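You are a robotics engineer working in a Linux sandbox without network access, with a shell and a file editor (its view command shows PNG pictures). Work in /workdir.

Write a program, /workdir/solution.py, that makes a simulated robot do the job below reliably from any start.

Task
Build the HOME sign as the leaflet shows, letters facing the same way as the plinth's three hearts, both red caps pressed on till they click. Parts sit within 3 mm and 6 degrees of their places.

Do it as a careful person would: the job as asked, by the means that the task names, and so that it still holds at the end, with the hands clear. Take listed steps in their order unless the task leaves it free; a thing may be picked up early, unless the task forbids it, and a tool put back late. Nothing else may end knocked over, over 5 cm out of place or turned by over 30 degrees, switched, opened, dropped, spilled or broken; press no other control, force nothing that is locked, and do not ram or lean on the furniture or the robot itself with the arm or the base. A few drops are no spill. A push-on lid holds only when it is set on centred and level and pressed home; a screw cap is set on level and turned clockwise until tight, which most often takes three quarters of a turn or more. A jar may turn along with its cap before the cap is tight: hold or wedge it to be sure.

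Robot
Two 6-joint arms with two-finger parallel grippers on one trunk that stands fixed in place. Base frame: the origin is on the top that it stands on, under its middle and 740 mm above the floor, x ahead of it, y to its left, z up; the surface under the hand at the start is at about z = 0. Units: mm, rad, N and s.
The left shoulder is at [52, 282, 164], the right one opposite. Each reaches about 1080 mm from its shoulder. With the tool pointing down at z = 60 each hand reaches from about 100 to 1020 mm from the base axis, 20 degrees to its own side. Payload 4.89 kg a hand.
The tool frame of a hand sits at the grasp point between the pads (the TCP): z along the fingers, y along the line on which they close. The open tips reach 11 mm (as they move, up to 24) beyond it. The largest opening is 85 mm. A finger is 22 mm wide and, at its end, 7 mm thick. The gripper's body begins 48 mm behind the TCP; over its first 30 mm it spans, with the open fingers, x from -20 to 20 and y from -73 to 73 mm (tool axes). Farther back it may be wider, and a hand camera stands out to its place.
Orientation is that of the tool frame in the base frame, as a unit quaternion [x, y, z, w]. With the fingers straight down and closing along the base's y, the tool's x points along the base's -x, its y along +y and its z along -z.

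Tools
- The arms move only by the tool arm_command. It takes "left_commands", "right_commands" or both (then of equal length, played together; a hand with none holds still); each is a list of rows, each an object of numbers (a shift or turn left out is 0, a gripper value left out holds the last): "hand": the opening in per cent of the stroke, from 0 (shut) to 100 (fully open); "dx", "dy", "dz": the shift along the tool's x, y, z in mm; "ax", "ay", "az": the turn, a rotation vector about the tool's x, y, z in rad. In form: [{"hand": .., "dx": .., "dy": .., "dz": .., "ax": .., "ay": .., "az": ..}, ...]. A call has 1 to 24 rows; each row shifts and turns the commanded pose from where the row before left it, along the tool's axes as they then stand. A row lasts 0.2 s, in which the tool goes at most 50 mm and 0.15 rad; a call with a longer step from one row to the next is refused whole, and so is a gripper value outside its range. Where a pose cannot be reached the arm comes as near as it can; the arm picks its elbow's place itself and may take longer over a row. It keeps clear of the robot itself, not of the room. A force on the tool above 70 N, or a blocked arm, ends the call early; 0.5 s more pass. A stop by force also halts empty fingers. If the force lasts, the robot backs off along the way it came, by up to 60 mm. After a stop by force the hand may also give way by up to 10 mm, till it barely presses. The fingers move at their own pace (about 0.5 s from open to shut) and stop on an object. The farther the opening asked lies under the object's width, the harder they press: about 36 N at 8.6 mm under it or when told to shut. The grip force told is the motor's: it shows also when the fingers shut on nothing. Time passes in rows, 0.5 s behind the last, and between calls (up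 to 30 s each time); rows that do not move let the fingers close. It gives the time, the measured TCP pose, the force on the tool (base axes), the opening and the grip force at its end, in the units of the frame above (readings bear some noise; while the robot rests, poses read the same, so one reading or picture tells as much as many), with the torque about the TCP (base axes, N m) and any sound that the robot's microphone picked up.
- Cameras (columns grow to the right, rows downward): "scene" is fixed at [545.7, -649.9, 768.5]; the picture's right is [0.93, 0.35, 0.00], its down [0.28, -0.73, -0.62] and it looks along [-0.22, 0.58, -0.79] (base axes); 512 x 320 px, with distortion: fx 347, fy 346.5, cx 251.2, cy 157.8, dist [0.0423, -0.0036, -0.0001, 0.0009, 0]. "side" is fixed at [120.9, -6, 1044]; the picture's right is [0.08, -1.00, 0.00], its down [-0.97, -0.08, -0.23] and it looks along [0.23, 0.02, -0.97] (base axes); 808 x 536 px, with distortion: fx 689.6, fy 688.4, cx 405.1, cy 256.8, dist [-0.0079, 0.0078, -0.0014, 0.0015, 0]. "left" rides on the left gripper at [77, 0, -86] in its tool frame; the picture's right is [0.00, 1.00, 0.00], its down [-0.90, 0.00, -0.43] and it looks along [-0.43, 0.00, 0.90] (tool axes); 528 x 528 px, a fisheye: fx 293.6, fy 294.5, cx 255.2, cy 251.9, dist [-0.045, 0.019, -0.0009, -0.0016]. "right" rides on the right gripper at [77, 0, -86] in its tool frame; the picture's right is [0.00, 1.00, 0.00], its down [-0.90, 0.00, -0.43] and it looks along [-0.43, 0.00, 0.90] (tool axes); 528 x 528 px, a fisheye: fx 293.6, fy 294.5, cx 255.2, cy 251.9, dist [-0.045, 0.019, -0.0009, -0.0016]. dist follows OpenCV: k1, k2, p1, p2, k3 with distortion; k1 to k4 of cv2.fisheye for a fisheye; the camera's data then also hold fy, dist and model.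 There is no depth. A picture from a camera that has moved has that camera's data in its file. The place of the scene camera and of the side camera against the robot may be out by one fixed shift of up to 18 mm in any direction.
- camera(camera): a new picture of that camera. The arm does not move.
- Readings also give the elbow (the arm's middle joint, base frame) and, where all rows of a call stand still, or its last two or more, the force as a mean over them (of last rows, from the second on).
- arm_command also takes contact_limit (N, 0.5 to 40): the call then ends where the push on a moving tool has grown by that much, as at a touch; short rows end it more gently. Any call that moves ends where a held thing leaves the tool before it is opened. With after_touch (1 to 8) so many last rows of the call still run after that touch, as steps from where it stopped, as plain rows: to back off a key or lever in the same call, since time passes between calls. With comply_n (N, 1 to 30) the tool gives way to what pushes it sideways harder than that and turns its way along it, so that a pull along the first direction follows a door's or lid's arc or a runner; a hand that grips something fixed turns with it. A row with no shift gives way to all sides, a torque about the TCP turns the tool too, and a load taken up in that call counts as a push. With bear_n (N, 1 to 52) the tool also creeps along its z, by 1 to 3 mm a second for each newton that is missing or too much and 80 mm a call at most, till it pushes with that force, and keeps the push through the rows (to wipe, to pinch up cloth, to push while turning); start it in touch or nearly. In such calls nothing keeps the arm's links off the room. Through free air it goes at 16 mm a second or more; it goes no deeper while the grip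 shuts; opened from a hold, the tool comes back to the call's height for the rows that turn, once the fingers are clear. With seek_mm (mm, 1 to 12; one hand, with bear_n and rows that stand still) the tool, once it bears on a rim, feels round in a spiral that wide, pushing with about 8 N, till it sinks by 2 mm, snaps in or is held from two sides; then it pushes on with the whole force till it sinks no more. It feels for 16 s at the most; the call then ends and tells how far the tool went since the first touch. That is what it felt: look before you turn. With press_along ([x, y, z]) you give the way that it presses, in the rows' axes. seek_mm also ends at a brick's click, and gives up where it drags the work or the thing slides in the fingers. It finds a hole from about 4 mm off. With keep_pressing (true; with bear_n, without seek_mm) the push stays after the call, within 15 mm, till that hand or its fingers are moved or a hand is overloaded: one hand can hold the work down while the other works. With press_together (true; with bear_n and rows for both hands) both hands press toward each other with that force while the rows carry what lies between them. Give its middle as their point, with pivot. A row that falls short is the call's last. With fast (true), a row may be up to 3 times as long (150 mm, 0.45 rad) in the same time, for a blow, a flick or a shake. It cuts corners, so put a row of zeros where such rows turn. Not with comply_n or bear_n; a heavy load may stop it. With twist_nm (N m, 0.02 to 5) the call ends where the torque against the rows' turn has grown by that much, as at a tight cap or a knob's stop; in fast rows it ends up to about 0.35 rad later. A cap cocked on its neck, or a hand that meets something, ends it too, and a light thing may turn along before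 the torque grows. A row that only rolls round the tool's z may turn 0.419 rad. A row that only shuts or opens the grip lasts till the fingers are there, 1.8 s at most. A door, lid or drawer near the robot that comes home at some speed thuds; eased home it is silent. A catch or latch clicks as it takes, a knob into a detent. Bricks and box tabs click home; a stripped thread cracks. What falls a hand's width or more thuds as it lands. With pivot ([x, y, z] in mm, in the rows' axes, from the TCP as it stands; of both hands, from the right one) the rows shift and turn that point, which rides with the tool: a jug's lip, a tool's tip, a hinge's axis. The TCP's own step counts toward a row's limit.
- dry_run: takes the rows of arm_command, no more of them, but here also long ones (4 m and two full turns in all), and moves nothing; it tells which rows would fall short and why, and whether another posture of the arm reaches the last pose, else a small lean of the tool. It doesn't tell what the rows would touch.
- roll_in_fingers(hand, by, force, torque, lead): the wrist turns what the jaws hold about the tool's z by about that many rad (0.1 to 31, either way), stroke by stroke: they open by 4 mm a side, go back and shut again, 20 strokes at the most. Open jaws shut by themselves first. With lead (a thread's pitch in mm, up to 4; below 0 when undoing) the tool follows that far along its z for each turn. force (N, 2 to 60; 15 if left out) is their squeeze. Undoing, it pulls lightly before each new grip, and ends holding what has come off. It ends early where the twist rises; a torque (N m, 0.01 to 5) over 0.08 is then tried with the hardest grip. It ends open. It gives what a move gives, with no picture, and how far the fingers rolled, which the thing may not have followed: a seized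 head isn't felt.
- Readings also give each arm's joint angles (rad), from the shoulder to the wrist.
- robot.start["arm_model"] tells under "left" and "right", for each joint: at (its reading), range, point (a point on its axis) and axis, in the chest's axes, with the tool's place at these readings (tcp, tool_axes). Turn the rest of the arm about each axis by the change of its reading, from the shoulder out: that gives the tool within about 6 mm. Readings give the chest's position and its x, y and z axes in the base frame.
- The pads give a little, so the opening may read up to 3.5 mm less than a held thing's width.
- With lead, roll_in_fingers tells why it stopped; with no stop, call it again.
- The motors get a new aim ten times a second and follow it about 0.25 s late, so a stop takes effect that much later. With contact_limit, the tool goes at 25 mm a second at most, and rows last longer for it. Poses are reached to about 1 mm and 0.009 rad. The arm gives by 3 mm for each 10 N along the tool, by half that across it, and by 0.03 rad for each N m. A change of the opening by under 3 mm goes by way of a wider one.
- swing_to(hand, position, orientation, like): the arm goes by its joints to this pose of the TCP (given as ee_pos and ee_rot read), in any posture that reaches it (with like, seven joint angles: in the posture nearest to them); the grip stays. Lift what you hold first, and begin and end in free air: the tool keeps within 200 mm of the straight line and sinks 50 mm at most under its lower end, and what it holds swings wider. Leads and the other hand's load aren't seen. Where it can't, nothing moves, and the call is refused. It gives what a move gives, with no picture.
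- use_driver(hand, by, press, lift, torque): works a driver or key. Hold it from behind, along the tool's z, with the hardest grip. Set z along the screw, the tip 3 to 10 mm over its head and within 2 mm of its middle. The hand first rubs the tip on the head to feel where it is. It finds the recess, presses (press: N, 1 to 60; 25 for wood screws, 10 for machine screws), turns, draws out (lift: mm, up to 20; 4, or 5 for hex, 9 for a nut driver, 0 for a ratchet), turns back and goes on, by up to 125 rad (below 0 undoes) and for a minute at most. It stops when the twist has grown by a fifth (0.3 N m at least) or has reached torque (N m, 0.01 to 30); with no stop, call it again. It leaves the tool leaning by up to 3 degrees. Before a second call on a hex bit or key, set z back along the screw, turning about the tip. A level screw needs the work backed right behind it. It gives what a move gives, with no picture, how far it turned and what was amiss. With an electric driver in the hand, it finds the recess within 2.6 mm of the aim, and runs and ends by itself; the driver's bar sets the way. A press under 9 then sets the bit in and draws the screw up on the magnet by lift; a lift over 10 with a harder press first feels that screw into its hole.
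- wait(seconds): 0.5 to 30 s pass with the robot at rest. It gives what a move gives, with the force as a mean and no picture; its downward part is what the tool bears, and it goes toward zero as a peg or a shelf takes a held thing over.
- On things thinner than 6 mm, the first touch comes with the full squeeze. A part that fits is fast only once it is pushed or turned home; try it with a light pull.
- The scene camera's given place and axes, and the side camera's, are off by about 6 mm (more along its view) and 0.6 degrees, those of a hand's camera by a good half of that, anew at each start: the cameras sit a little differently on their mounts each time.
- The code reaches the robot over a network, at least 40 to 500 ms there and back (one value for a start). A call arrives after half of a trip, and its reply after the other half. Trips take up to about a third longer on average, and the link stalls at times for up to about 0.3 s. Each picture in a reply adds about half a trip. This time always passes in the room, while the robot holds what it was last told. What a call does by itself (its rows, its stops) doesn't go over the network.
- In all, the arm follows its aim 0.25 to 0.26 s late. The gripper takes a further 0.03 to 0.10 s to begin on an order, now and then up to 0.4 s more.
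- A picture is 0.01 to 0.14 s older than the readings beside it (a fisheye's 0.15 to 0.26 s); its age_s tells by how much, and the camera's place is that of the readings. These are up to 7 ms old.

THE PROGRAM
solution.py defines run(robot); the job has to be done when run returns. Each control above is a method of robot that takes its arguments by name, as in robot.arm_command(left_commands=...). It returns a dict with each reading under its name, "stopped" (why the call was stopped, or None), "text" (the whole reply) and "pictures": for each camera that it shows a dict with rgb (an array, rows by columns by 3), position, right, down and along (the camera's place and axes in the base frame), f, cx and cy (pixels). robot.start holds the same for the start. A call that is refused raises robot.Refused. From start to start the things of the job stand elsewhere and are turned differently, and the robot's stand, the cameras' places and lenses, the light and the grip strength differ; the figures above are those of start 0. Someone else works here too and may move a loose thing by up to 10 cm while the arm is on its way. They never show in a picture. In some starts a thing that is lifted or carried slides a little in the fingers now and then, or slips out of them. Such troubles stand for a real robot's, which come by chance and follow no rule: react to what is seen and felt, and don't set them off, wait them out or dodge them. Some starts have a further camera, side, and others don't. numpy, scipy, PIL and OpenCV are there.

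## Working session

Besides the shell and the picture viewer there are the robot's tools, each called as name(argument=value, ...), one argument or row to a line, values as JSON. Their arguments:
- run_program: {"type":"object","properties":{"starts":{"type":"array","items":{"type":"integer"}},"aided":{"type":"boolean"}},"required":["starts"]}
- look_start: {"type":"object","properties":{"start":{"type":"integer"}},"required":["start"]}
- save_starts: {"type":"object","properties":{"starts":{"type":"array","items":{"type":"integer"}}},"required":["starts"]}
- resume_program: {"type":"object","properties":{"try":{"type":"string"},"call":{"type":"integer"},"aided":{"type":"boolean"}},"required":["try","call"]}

Start 0 reads:
time_s: 0.0
left_ee_pos: [496.4, 261.7, 356.8]
left_ee_rot: [0.0, 1.0, 0.0, 0.0]
left_contact_force: [-0.3, -0.4, 0.2]
left_ft_torque: [-0.01, -0.02, -0.02]
left_grip_width: 85.1
left_gripper_force: 0.1
left_joint angles: [0.056, -0.112, 0.0, 1.651, 1.539, 1.571, 0.056]
left_elbow: [13.8, 414.8, 588.8]
right_ee_pos: [555.8, -76.4, 335.6]
right_ee_rot: [0.0, 1.0, 0.0, 0.0]
right_contact_force: [-1.5, -0.2, -0.9]
right_ft_torque: [0.01, 0.02, -0.03]
right_grip_width: 85.3
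right_gripper_force: 0.2
right_joint angles: [0.382, 0.229, 0.0, 1.344, 1.573, 1.571, 0.382]
right_elbow: [145.7, -377.0, 576.5]
chest position: [0.1, -0.0, 164.0]
chest axes: [[1.0, 0.0, 0.0], [0.0, 1.0, 0.0], [0.0, 0.0, 1.0]]
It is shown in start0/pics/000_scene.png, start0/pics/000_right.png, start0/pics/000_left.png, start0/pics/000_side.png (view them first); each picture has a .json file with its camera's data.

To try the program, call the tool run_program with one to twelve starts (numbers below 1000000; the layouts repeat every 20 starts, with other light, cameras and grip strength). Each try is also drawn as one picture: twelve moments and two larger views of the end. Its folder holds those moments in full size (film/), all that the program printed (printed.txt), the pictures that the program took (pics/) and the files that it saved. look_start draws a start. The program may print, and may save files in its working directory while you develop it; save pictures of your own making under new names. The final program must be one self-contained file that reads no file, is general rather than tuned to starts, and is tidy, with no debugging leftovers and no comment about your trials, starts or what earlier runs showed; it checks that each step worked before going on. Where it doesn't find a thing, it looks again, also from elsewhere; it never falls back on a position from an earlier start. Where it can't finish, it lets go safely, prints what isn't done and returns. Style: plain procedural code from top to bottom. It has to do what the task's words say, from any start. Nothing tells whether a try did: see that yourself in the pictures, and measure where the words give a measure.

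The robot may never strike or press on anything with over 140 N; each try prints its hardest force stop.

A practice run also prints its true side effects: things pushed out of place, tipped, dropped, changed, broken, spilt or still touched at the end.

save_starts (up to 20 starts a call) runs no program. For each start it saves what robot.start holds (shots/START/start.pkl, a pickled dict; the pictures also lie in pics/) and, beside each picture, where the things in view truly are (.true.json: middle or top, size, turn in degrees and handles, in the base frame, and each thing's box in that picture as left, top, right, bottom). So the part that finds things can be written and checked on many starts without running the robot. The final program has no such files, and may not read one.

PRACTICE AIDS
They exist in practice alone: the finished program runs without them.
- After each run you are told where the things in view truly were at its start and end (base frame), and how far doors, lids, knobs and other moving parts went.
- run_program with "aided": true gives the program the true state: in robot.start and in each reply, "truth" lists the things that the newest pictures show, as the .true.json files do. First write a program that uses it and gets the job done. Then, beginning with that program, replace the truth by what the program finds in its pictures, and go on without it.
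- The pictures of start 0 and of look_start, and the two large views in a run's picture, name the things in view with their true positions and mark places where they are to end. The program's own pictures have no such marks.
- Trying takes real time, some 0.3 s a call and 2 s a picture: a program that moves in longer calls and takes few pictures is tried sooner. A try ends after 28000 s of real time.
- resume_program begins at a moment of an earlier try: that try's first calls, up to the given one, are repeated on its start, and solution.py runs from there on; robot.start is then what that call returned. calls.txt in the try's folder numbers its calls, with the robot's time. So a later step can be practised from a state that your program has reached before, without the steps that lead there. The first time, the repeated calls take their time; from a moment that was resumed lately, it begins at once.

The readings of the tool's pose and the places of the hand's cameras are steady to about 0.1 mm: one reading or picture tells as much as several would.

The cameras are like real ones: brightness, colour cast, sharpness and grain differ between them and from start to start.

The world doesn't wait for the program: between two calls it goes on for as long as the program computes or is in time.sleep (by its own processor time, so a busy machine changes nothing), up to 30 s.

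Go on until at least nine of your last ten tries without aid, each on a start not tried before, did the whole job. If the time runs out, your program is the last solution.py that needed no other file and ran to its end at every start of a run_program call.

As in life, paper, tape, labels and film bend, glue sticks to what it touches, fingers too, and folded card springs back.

```bash
cd /workdir; ls -laR . | head -50; cat start0/pics/*.json; nproc; free -g
```

```text
.:
total 16
drwxr-xr-x  4 agent agent 4096 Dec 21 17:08 .
drwxr-xr-x 22 root  root  4096 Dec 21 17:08 ..
drwxr-xr-x  2 agent agent 4096 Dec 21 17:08 pics
drwxr-xr-x  3 agent agent 4096 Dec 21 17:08 start0

./pics:
total 8
drwxr-xr-x 2 agent agent 4096 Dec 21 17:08 .
drwxr-xr-x 4 agent agent 4096 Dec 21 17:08 ..

./start0:
total 12
drwxr-xr-x 3 agent agent 4096 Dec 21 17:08 .
drwxr-xr-x 4 agent agent 4096 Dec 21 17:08 ..
drwxr-xr-x 2 agent agent 4096 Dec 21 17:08 pics

./start0/pics:
total 1432
drwxr-xr-x 2 agent agent   4096 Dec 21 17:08 .
drwxr-xr-x 3 agent agent   4096 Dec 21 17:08 ..
-rw-r--r-- 1 agent agent    270 Jan  1  1970 000_left.json
-rw-r--r-- 1 agent agent 335525 Jan  1  1970 000_left.png
-rw-r--r-- 1 agent agent    269 Jan  1  1970 000_right.json
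-rw-r--r-- 1 agent agent 359651 Jan  1  1970 000_right.png
-rw-r--r-- 1 agent agent    274 Jan  1  1970 000_scene.json
-rw-r--r-- 1 agent agent 239026 Jan  1  1970 000_scene.png
-rw-r--r-- 1 agent agent    273 Jan  1  1970 000_side.json
-rw-r--r-- 1 agent agent 503454 Jan  1  1970 000_side.png
{"position": [419.5, 261.9, 442.8], "right": [0.0018, 1.0, -0.0021], "down": [0.9027, -0.0008, 0.4304], "along": [0.4304, -0.0027, -0.9027], "f": 293.6, "cx": 255.2, "cy": 251.9, "fy": 294.5, "dist": [-0.045, 0.019, -0.0009, -0.0016], "model": "fisheye", "age_s": 0.203}{"position": [479.1, -75.8, 421.8], "right": [0.0019, 1.0, -0.002], "down": [0.9025, -0.0009, 0.4305], "along": [0.4305, -0.0026, -0.9025], "f": 293.6, "cx": 255.2, "cy": 251.9, "fy": 294.5, "dist": [-0.045, 0.019, -0.0009, -0.0016], "model": "fisheye", "age_s": 0.194}{"position": [545.7, -649.9, 768.5], "right": [0.9349, 0.3549, 0.0], "down": [0.2788, -0.7346, -0.6186], "along": [-0.2195, 0.5783, -0.7857], "f": 347.0, "cx": 251.2, "cy": 157.8, "fy": 346.5, "dist": [0.0423, -0.0036, -0.0001, 0.0009, 0], "model": "radial", "age_s": 0.099}{"position": [120.9, -6.0, 1044.0], "right": [0.0836, -0.9965, 0.0], "down": [-0.9701, -0.0813, -0.2288], "along": [0.228, 0.0191, -0.9735], "f": 689.6, "cx": 405.1, "cy": 256.8, "fy": 688.4, "dist": [-0.0079, 0.0078, -0.0014, 0.0015, 0], "model": "radial", "age_s": 0.097}2
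               total        used        free      shared  buff/cache   available
Mem:               3           0           3           0           0           3
Swap:              0           0           0
```

View /workdir/start0/pics/000_scene.png

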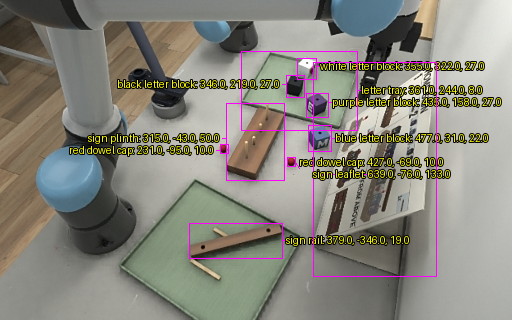

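View /workdir/start0/pics/000_side.png

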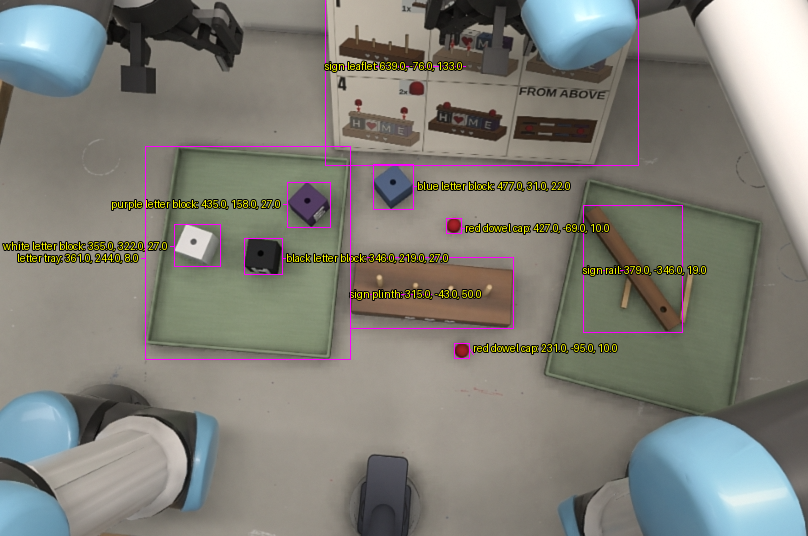

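View /workdir/start0/pics/000_right.png

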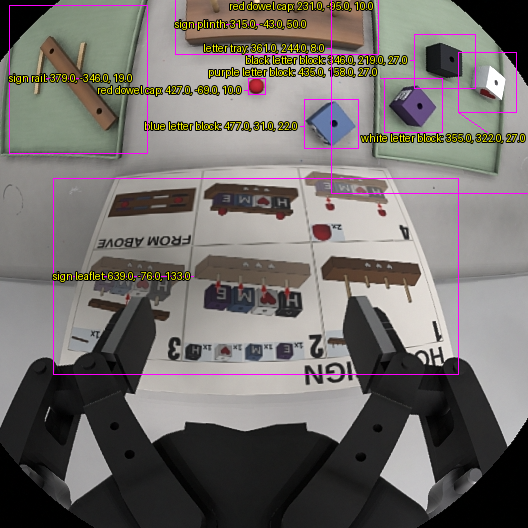

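View /workdir/start0/pics/000_left.png

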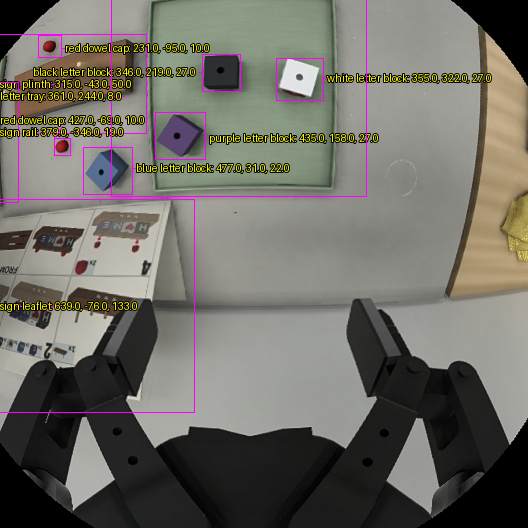

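save_starts(
  starts=[0,1,2,3,4,5,6,7,8,9,10,11,12,13,14,15,16,17,18,19],
)

```text
shots/0: start.pkl, pics/000_scene.true.json, pics/000_right.true.json, pics/000_left.true.json, pics/000_side.true.json
shots/1: start.pkl, pics/000_scene.true.json, pics/000_right.true.json, pics/000_left.true.json, pics/000_side.true.json
shots/2: start.pkl, pics/000_scene.true.json, pics/000_right.true.json, pics/000_left.true.json, pics/000_side.true.json
shots/3: start.pkl, pics/000_scene.true.json, pics/000_right.true.json, pics/000_left.true.json, pics/000_side.true.json
shots/4: start.pkl, pics/000_scene.true.json, pics/000_right.true.json, pics/000_left.true.json, pics/000_side.true.json
shots/5: start.pkl, pics/000_scene.true.json, pics/000_right.true.json, pics/000_left.true.json, pics/000_side.true.json
shots/6: start.pkl, pics/000_scene.true.json, pics/000_right.true.json, pics/000_left.true.json, pics/000_side.true.json
shots/7: start.pkl, pics/000_scene.true.json, pics/000_right.true.json, pics/000_left.true.json, pics/000_side.true.json
shots/8: start.pkl, pics/000_scene.true.json, pics/000_right.true.json, pics/000_left.true.json, pics/000_side.true.json
shots/9: start.pkl, pics/000_scene.true.json, pics/000_right.true.json, pics/000_left.true.json, pics/000_side.true.json
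shots/10: start.pkl, pics/000_scene.true.json, pics/000_right.true.json, pics/000_left.true.json, pics/000_side.true.json
shots/11: start.pkl, pics/000_scene.true.json, pics/000_right.true.json, pics/000_left.true.json, pics/000_side.true.json
shots/12: start.pkl, pics/000_scene.true.json, pics/000_right.true.json, pics/000_left.true.json, pics/000_side.true.json
shots/13: start.pkl, pics/000_scene.true.json, pics/000_right.true.json, pics/000_left.true.json, pics/000_side.true.json
shots/14: start.pkl, pics/000_scene.true.json, pics/000_right.true.json, pics/000_left.true.json, pics/000_side.true.json
shots/15: start.pkl, pics/000_scene.true.json, pics/000_right.true.json, pics/000_left.true.json, pics/000_side.true.json
shots/16: start.pkl, pics/000_scene.true.json, pics/000_right.true.json, pics/000_left.true.json, pics/000_side.true.json
shots/17: start.pkl, pics/000_scene.true.json, pics/000_right.true.json, pics/000_left.true.json, pics/000_side.true.json
shots/18: start.pkl, pics/000_scene.true.json, pics/000_right.true.json, pics/000_left.true.json, pics/000_side.true.json
shots/19: start.pkl, pics/000_scene.true.json, pics/000_right.true.json, pics/000_left.true.json, pics/000_side.true.json
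```

```bash
cd /workdir; ls -R shots | head -40; ls pics | head; python3 -V; python3 -c "import cv2, scipy, numpy; print(cv2.__version__, scipy.__version__, numpy.__version__)"; pip list 2>/dev/null
```

```text
shots:
0
1
10
11
12
13
14
15
16
17
18
19
2
3
4
5
6
7
8
9

shots/0:
pics
start.pkl

shots/0/pics:
000_left.json
000_left.png
000_left.true.json
000_right.json
000_right.png
000_right.true.json
000_scene.json
000_scene.png
000_scene.true.json
000_side.json
000_side.png
000_side.true.json

Python 3.13.15
4.12.0 1.16.1 2.3.5
```

```bash
cd /workdir; cat shots/0/pics/000_side.true.json; echo; python3 -c "
import pickle,pprint
d=pickle.load(open('shots/0/start.pkl','rb'))
for k,v in d.items():
    if k=='pictures':
        for c,p in v.items(): print(c,{a:(b.shape if hasattr(b,'shape') and a=='rgb' else b) for a,b in p.items()})
    else: print(k, v)
"; which gcc g++ cc; python3 -c "import mujoco" ; python3 -c "import torch"; python3 -c "import sklearn"; python3 -c "import matplotlib"; python3 -c "import numba"; ls $(python3 -c "import numpy,os; print(os.path.dirname(os.path.dirname(numpy.__file__)))")
```

```text
{"time_s": 0.0, "things": [{"name": "sign plinth", "centre": [315.0, -43.0, 50.0], "size": [240.0, 85.0, 99.0], "yaw": -90.0, "tilt": 0, "foot_top_z": [0.0, 99.0], "box": [350, 257, 513, 328]}, {"name": "black letter block", "centre": [346.0, 219.0, 27.0], "size": [44.0, 44.0, 44.0], "yaw": -91.0, "tilt": 0, "foot_top_z": [5.0, 49.0], "box": [244, 238, 282, 274]}, {"name": "white letter block", "centre": [355.0, 322.0, 27.0], "size": [44.0, 44.0, 44.0], "yaw": 76.0, "tilt": 0, "foot_top_z": [5.0, 49.0], "box": [174, 224, 220, 266]}, {"name": "blue letter block", "centre": [477.0, 31.0, 22.0], "size": [44.0, 44.0, 44.0], "yaw": 43.0, "tilt": 0, "foot_top_z":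 [0.0, 44.0], "box": [373, 164, 413, 209]}, {"name": "purple letter block", "centre": [435.0, 158.0, 27.0], "size": [44.0, 44.0, 44.0], "yaw": -37.0, "tilt": 0, "foot_top_z": [5.0, 49.0], "box": [287, 182, 330, 227]}, {"name": "sign rail", "centre": [379.0, -346.0, 19.0], "size": [216.0, 26.0, 12.0], "yaw": 37.0, "tilt": 0, "foot_top_z": [13.0, 25.0], "box": [583, 205, 682, 332]}, {"name": "red dowel cap", "centre": [427.0, -69.0, 10.0], "size": [22.0, 21.0, 21.0], "yaw": -30.0, "tilt": 0, "foot_top_z": [0.0, 21.0], "box": [446, 218, 461, 233]}, {"name": "red dowel cap", "centre": [231.0, -95.0, 10.0], "size": [22.0, 21.0, 21.0], "yaw": 62.0, "tilt": 0, "foot_top_z": [0.0, 21.0], "box": [454, 343, 469, 358]}, {"name": "sign leaflet", "centre": [639.0, -76.0, 133.0], "size": [420.0, 193.0, 265.0], "yaw": -89.0, "tilt": 0, "foot_top_z": [0.0, 265.0], "box": [325, -27, 638, 165]}, {"name": "letter tray", "centre": [361.0, 244.0, 8.0], "size": [280.0, 320.0, 16.0], "yaw": -90.0, "tilt": 0, "foot_top_z": [0.0, 16.0], "box": [145, 146, 350, 359]}]}
stopped None
text time_s: 0.0
left_ee_pos: [496.4, 261.7, 356.8]
left_ee_rot: [0.0, 1.0, 0.0, 0.0]
left_contact_force: [-0.3, -0.4, 0.2]
left_ft_torque: [-0.01, -0.02, -0.02]
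left_grip_width: 85.1
left_gripper_force: 0.1
left_joint angles: [0.056, -0.112, 0.0, 1.651, 1.539, 1.571, 0.056]
left_elbow: [13.8, 414.8, 588.8]
right_ee_pos: [555.8, -76.4, 335.6]
right_ee_rot: [0.0, 1.0, 0.0, 0.0]
right_contact_force: [-1.5, -0.2, -0.9]
right_ft_torque: [0.01, 0.02, -0.03]
right_grip_width: 85.3
right_gripper_force: 0.2
right_joint angles: [0.382, 0.229, 0.0, 1.344, 1.573, 1.571, 0.382]
right_elbow: [145.7, -377.0, 576.5]
chest position: [0.1, -0.0, 164.0]
chest axes: [[1.0, 0.0, 0.0], [0.0, 1.0, 0.0], [0.0, 0.0, 1.0]]
time_s 0.0
left_ee_pos [496.4, 261.7, 356.8]
left_ee_rot [0.0, 1.0, 0.0, 0.0]
left_contact_force [-0.3, -0.4, 0.2]
left_ft_torque [-0.01, -0.02, -0.02]
left_grip_width 85.1
left_gripper_force 0.1
left_joint angles [0.056, -0.112, 0.0, 1.651, 1.539, 1.571, 0.056]
left_elbow [13.8, 414.8, 588.8]
right_ee_pos [555.8, -76.4, 335.6]
right_ee_rot [0.0, 1.0, 0.0, 0.0]
right_contact_force [-1.5, -0.2, -0.9]
right_ft_torque [0.01, 0.02, -0.03]
right_grip_width 85.3
right_gripper_force 0.2
right_joint angles [0.382, 0.229, 0.0, 1.344, 1.573, 1.571, 0.382]
right_elbow [145.7, -377.0, 576.5]
chest position [0.1, -0.0, 164.0]
chest axes [[1.0, 0.0, 0.0], [0.0, 1.0, 0.0], [0.0, 0.0, 1.0]]
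scene {'position': array([ 545.7, -649.9,  768.5]), 'right': array([0.9349, 0.3549, 0.    ]), 'down': array([ 0.2788, -0.7346, -0.6186]), 'along': array([-0.2195,  0.5783, -0.7857]), 'f': 347.0, 'cx': 251.2, 'cy': 157.8, 'fy': 346.5, 'dist': array([ 0.0423, -0.0036, -0.0001,  0.0009,  0.    ]), 'model': 'radial', 'age_s': 0.099, 'rgb': (320, 512, 3)}
right {'position': array([479.1, -75.8, 421.8]), 'right': array([ 0.0019,  1.    , -0.002 ]), 'down': array([ 9.025e-01, -9.000e-04,  4.305e-01]), 'along': array([ 0.4305, -0.0026, -0.9025]), 'f': 293.6, 'cx': 255.2, 'cy': 251.9, 'fy': 294.5, 'dist': array([-0.045 ,  0.019 , -0.0009, -0.0016]), 'model': 'fisheye', 'age_s': 0.194, 'rgb': (528, 528, 3)}
left {'position': array([419.5, 261.9, 442.8]), 'right': array([ 0.0018,  1.    , -0.0021]), 'down': array([ 9.027e-01, -8.000e-04,  4.304e-01]), 'along': array([ 0.4304, -0.0027, -0.9027]), 'f': 293.6, 'cx': 255.2, 'cy': 251.9, 'fy': 294.5, 'dist': array([-0.045 ,  0.019 , -0.0009, -0.0016]), 'model': 'fisheye', 'age_s': 0.203, 'rgb': (528, 528, 3)}
side {'position': array([ 120.9,   -6. , 1044. ]), 'right': array([ 0.0836, -0.9965,  0.    ]), 'down': array([-0.9701, -0.0813, -0.2288]), 'along': array([ 0.228 ,  0.0191, -0.9735]), 'f': 689.6, 'cx': 405.1, 'cy': 256.8, 'fy': 688.4, 'dist': array([-0.0079,  0.0078, -0.0014,  0.0015,  0.    ]), 'model': 'radial', 'age_s': 0.097, 'rgb': (536, 808, 3)}
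arm_model {'left': {'at': [0.05515, -0.1117, 0.0, 1.65091, 1.53903, 1.57062, 0.05515], 'range': [[-2.96706, 2.96706], [-1.65806, 1.95477], [0.0, 0.0], [0.03491, 2.86234], [-1.15192, 4.76475], [-2.96706, 2.96706], [-3.05433, 3.05433]], 'point': [[60.0, 420.0, 0.0], [52.4, 282.2, 0.0], [52.4, 282.2, 0.0], [12.3, 415.6, 422.4], [403.5, 394.0, 434.8], [396.5, 267.2, 434.8], [496.3, 261.7, 334.8]], 'axis': [[0.0, 0.0, -1.0], [0.0552, 0.9985, 0.0], [0.0, 0.0, 0.0], [0.0552, 0.9985, 0.0], [-0.0552, -0.9985, 0.0], [0.9985, -0.0552, 0.0], [0.0, 0.0001, 1.0]], 'slides': [False, False, False, False, False, False, False], 'tcp': [496.3, 261.7, 192.8], 'tool_axes': [[-1.0, 0.0, 0.0], [0.0, 1.0, -0.0001], [0.0, -0.0001, -1.0]]}, 'right': {'at': [0.38223, 0.22829, 0.0, 1.34338, 1.57202, 1.57097, 0.38205], 'range': [[-2.96706, 2.96706], [-1.65806, 1.95477], [0.0, 0.0], [0.03491, 2.86234], [-1.15192, 4.76475], [-2.96706, 2.96706], [-3.05433, 3.05433]], 'point': [[60.0, -420.0, 0.0], [8.5, -292.0, 0.0], [8.5, -292.0, 0.0], [146.6, -377.6, 414.0], [510.3, -231.4, 413.7], [463.0, -113.6, 413.7], [555.8, -76.3, 313.7]], 'axis': [[0.0, 0.0, 1.0], [-0.373, 0.9278, 0.0], [0.0, 0.0, 0.0], [-0.373, 0.9278, 0.0], [0.373, -0.9278, 0.0], [-0.9278, -0.373, -0.0004], [0.0004, 0.0, -1.0]], 'slides': [False, False, False, False, False, False, False], 'tcp': [555.8, -76.3, 171.7], 'tool_axes': [[-1.0, -0.0001, -0.0004], [-0.0001, 1.0, 0.0], [0.0004, 0.0, -1.0]]}}
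OpenGL
PIL
__pycache__
absl
absl_py-2.2.2.dist-info
etils
etils-1.12.0.dist-info
fsspec
fsspec-2024.12.0.dist-info
glfw
glfw-2.10.0.dist-info
importlib_resources
importlib_resources-6.4.4.dist-info
mujoco
mujoco-3.10.0.dist-info
mujoco.libs
numpy
numpy-2.3.5.dist-info
numpy.libs
pillow-12.3.0.dist-info
pillow.libs
pyopengl-3.1.10.dist-info
scipy
scipy-1.16.1.dist-info
scipy.libs
typing_extensions-4.15.0.dist-info
typing_extensions.py
zipp
zipp-3.21.0.dist-infowhich: no gcc in (/usr/local/sbin:/usr/local/bin:/usr/sbin:/usr/bin:/sbin:/bin)
which: no g++ in (/usr/local/sbin:/usr/local/bin:/usr/sbin:/usr/bin:/sbin:/bin)
which: no cc in (/usr/local/sbin:/usr/local/bin:/usr/sbin:/usr/bin:/sbin:/bin)
Traceback (most recent call last):
  File "<string>", line 1, in <module>
    import torch
ModuleNotFoundError: No module named 'torch'
Traceback (most recent call last):
  File "<string>", line 1, in <module>
    import sklearn
ModuleNotFoundError: No module named 'sklearn'
Traceback (most recent call last):
  File "<string>", line 1, in <module>
    import matplotlib
ModuleNotFoundError: No module named 'matplotlib'
Traceback (most recent call last):
  File "<string>", line 1, in <module>
    import numba
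ModuleNotFoundError: No module named 'numba'
```

```bash
cd /workdir; mkdir -p w; cat > w/common.py <<'E'
import pickle, json, glob, numpy as np, cv2
def load(s): return pickle.load(open(f'/workdir/shots/{s}/start.pkl','rb'))
def truth(s):
    out=[]
    for f in sorted(glob.glob(f'/workdir/shots/{s}/pics/*.true.json')):
        for t in json.load(open(f))['things']:
            if not any(o['name']==t['name'] and o['centre']==t['centre'] for o in out): out.append(t)
    return out
E
cd w; python3 -c "
from common import *
for s in range(20):
    d=load(s)
    print('---',s,[k for k in d if isinstance(d[k],dict) and 'rgb' in d[k]], d['left_ee_pos'],d['right_ee_pos'],d['chest position'], d['scene']['position'], d['scene']['rgb'].shape, d['left']['rgb'].shape, d['left']['f'],d['left']['model'])
    for t in sorted(truth(s),key=lambda t:t['name']): print('   ',t['name'],t['centre'],t['size'],t['yaw'],t['tilt'],t['foot_top_z'], {k:v for k,v in t.items() if k not in ('name','centre','size','yaw','tilt','foot_top_z','box')} or '')
"
```

```text
Traceback (most recent call last):
  File "<string>", line 5, in <module>
    print('---',s,[k for k in d if isinstance(d[k],dict) and 'rgb' in d[k]], d['left_ee_pos'],d['right_ee_pos'],d['chest position'], d['scene']['position'], d['scene']['rgb'].shape, d['left']['rgb'].shape, d['left']['f'],d['left']['model'])
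                                                                                                                                     ~^^^^^^^^^
KeyError: 'scene'
```

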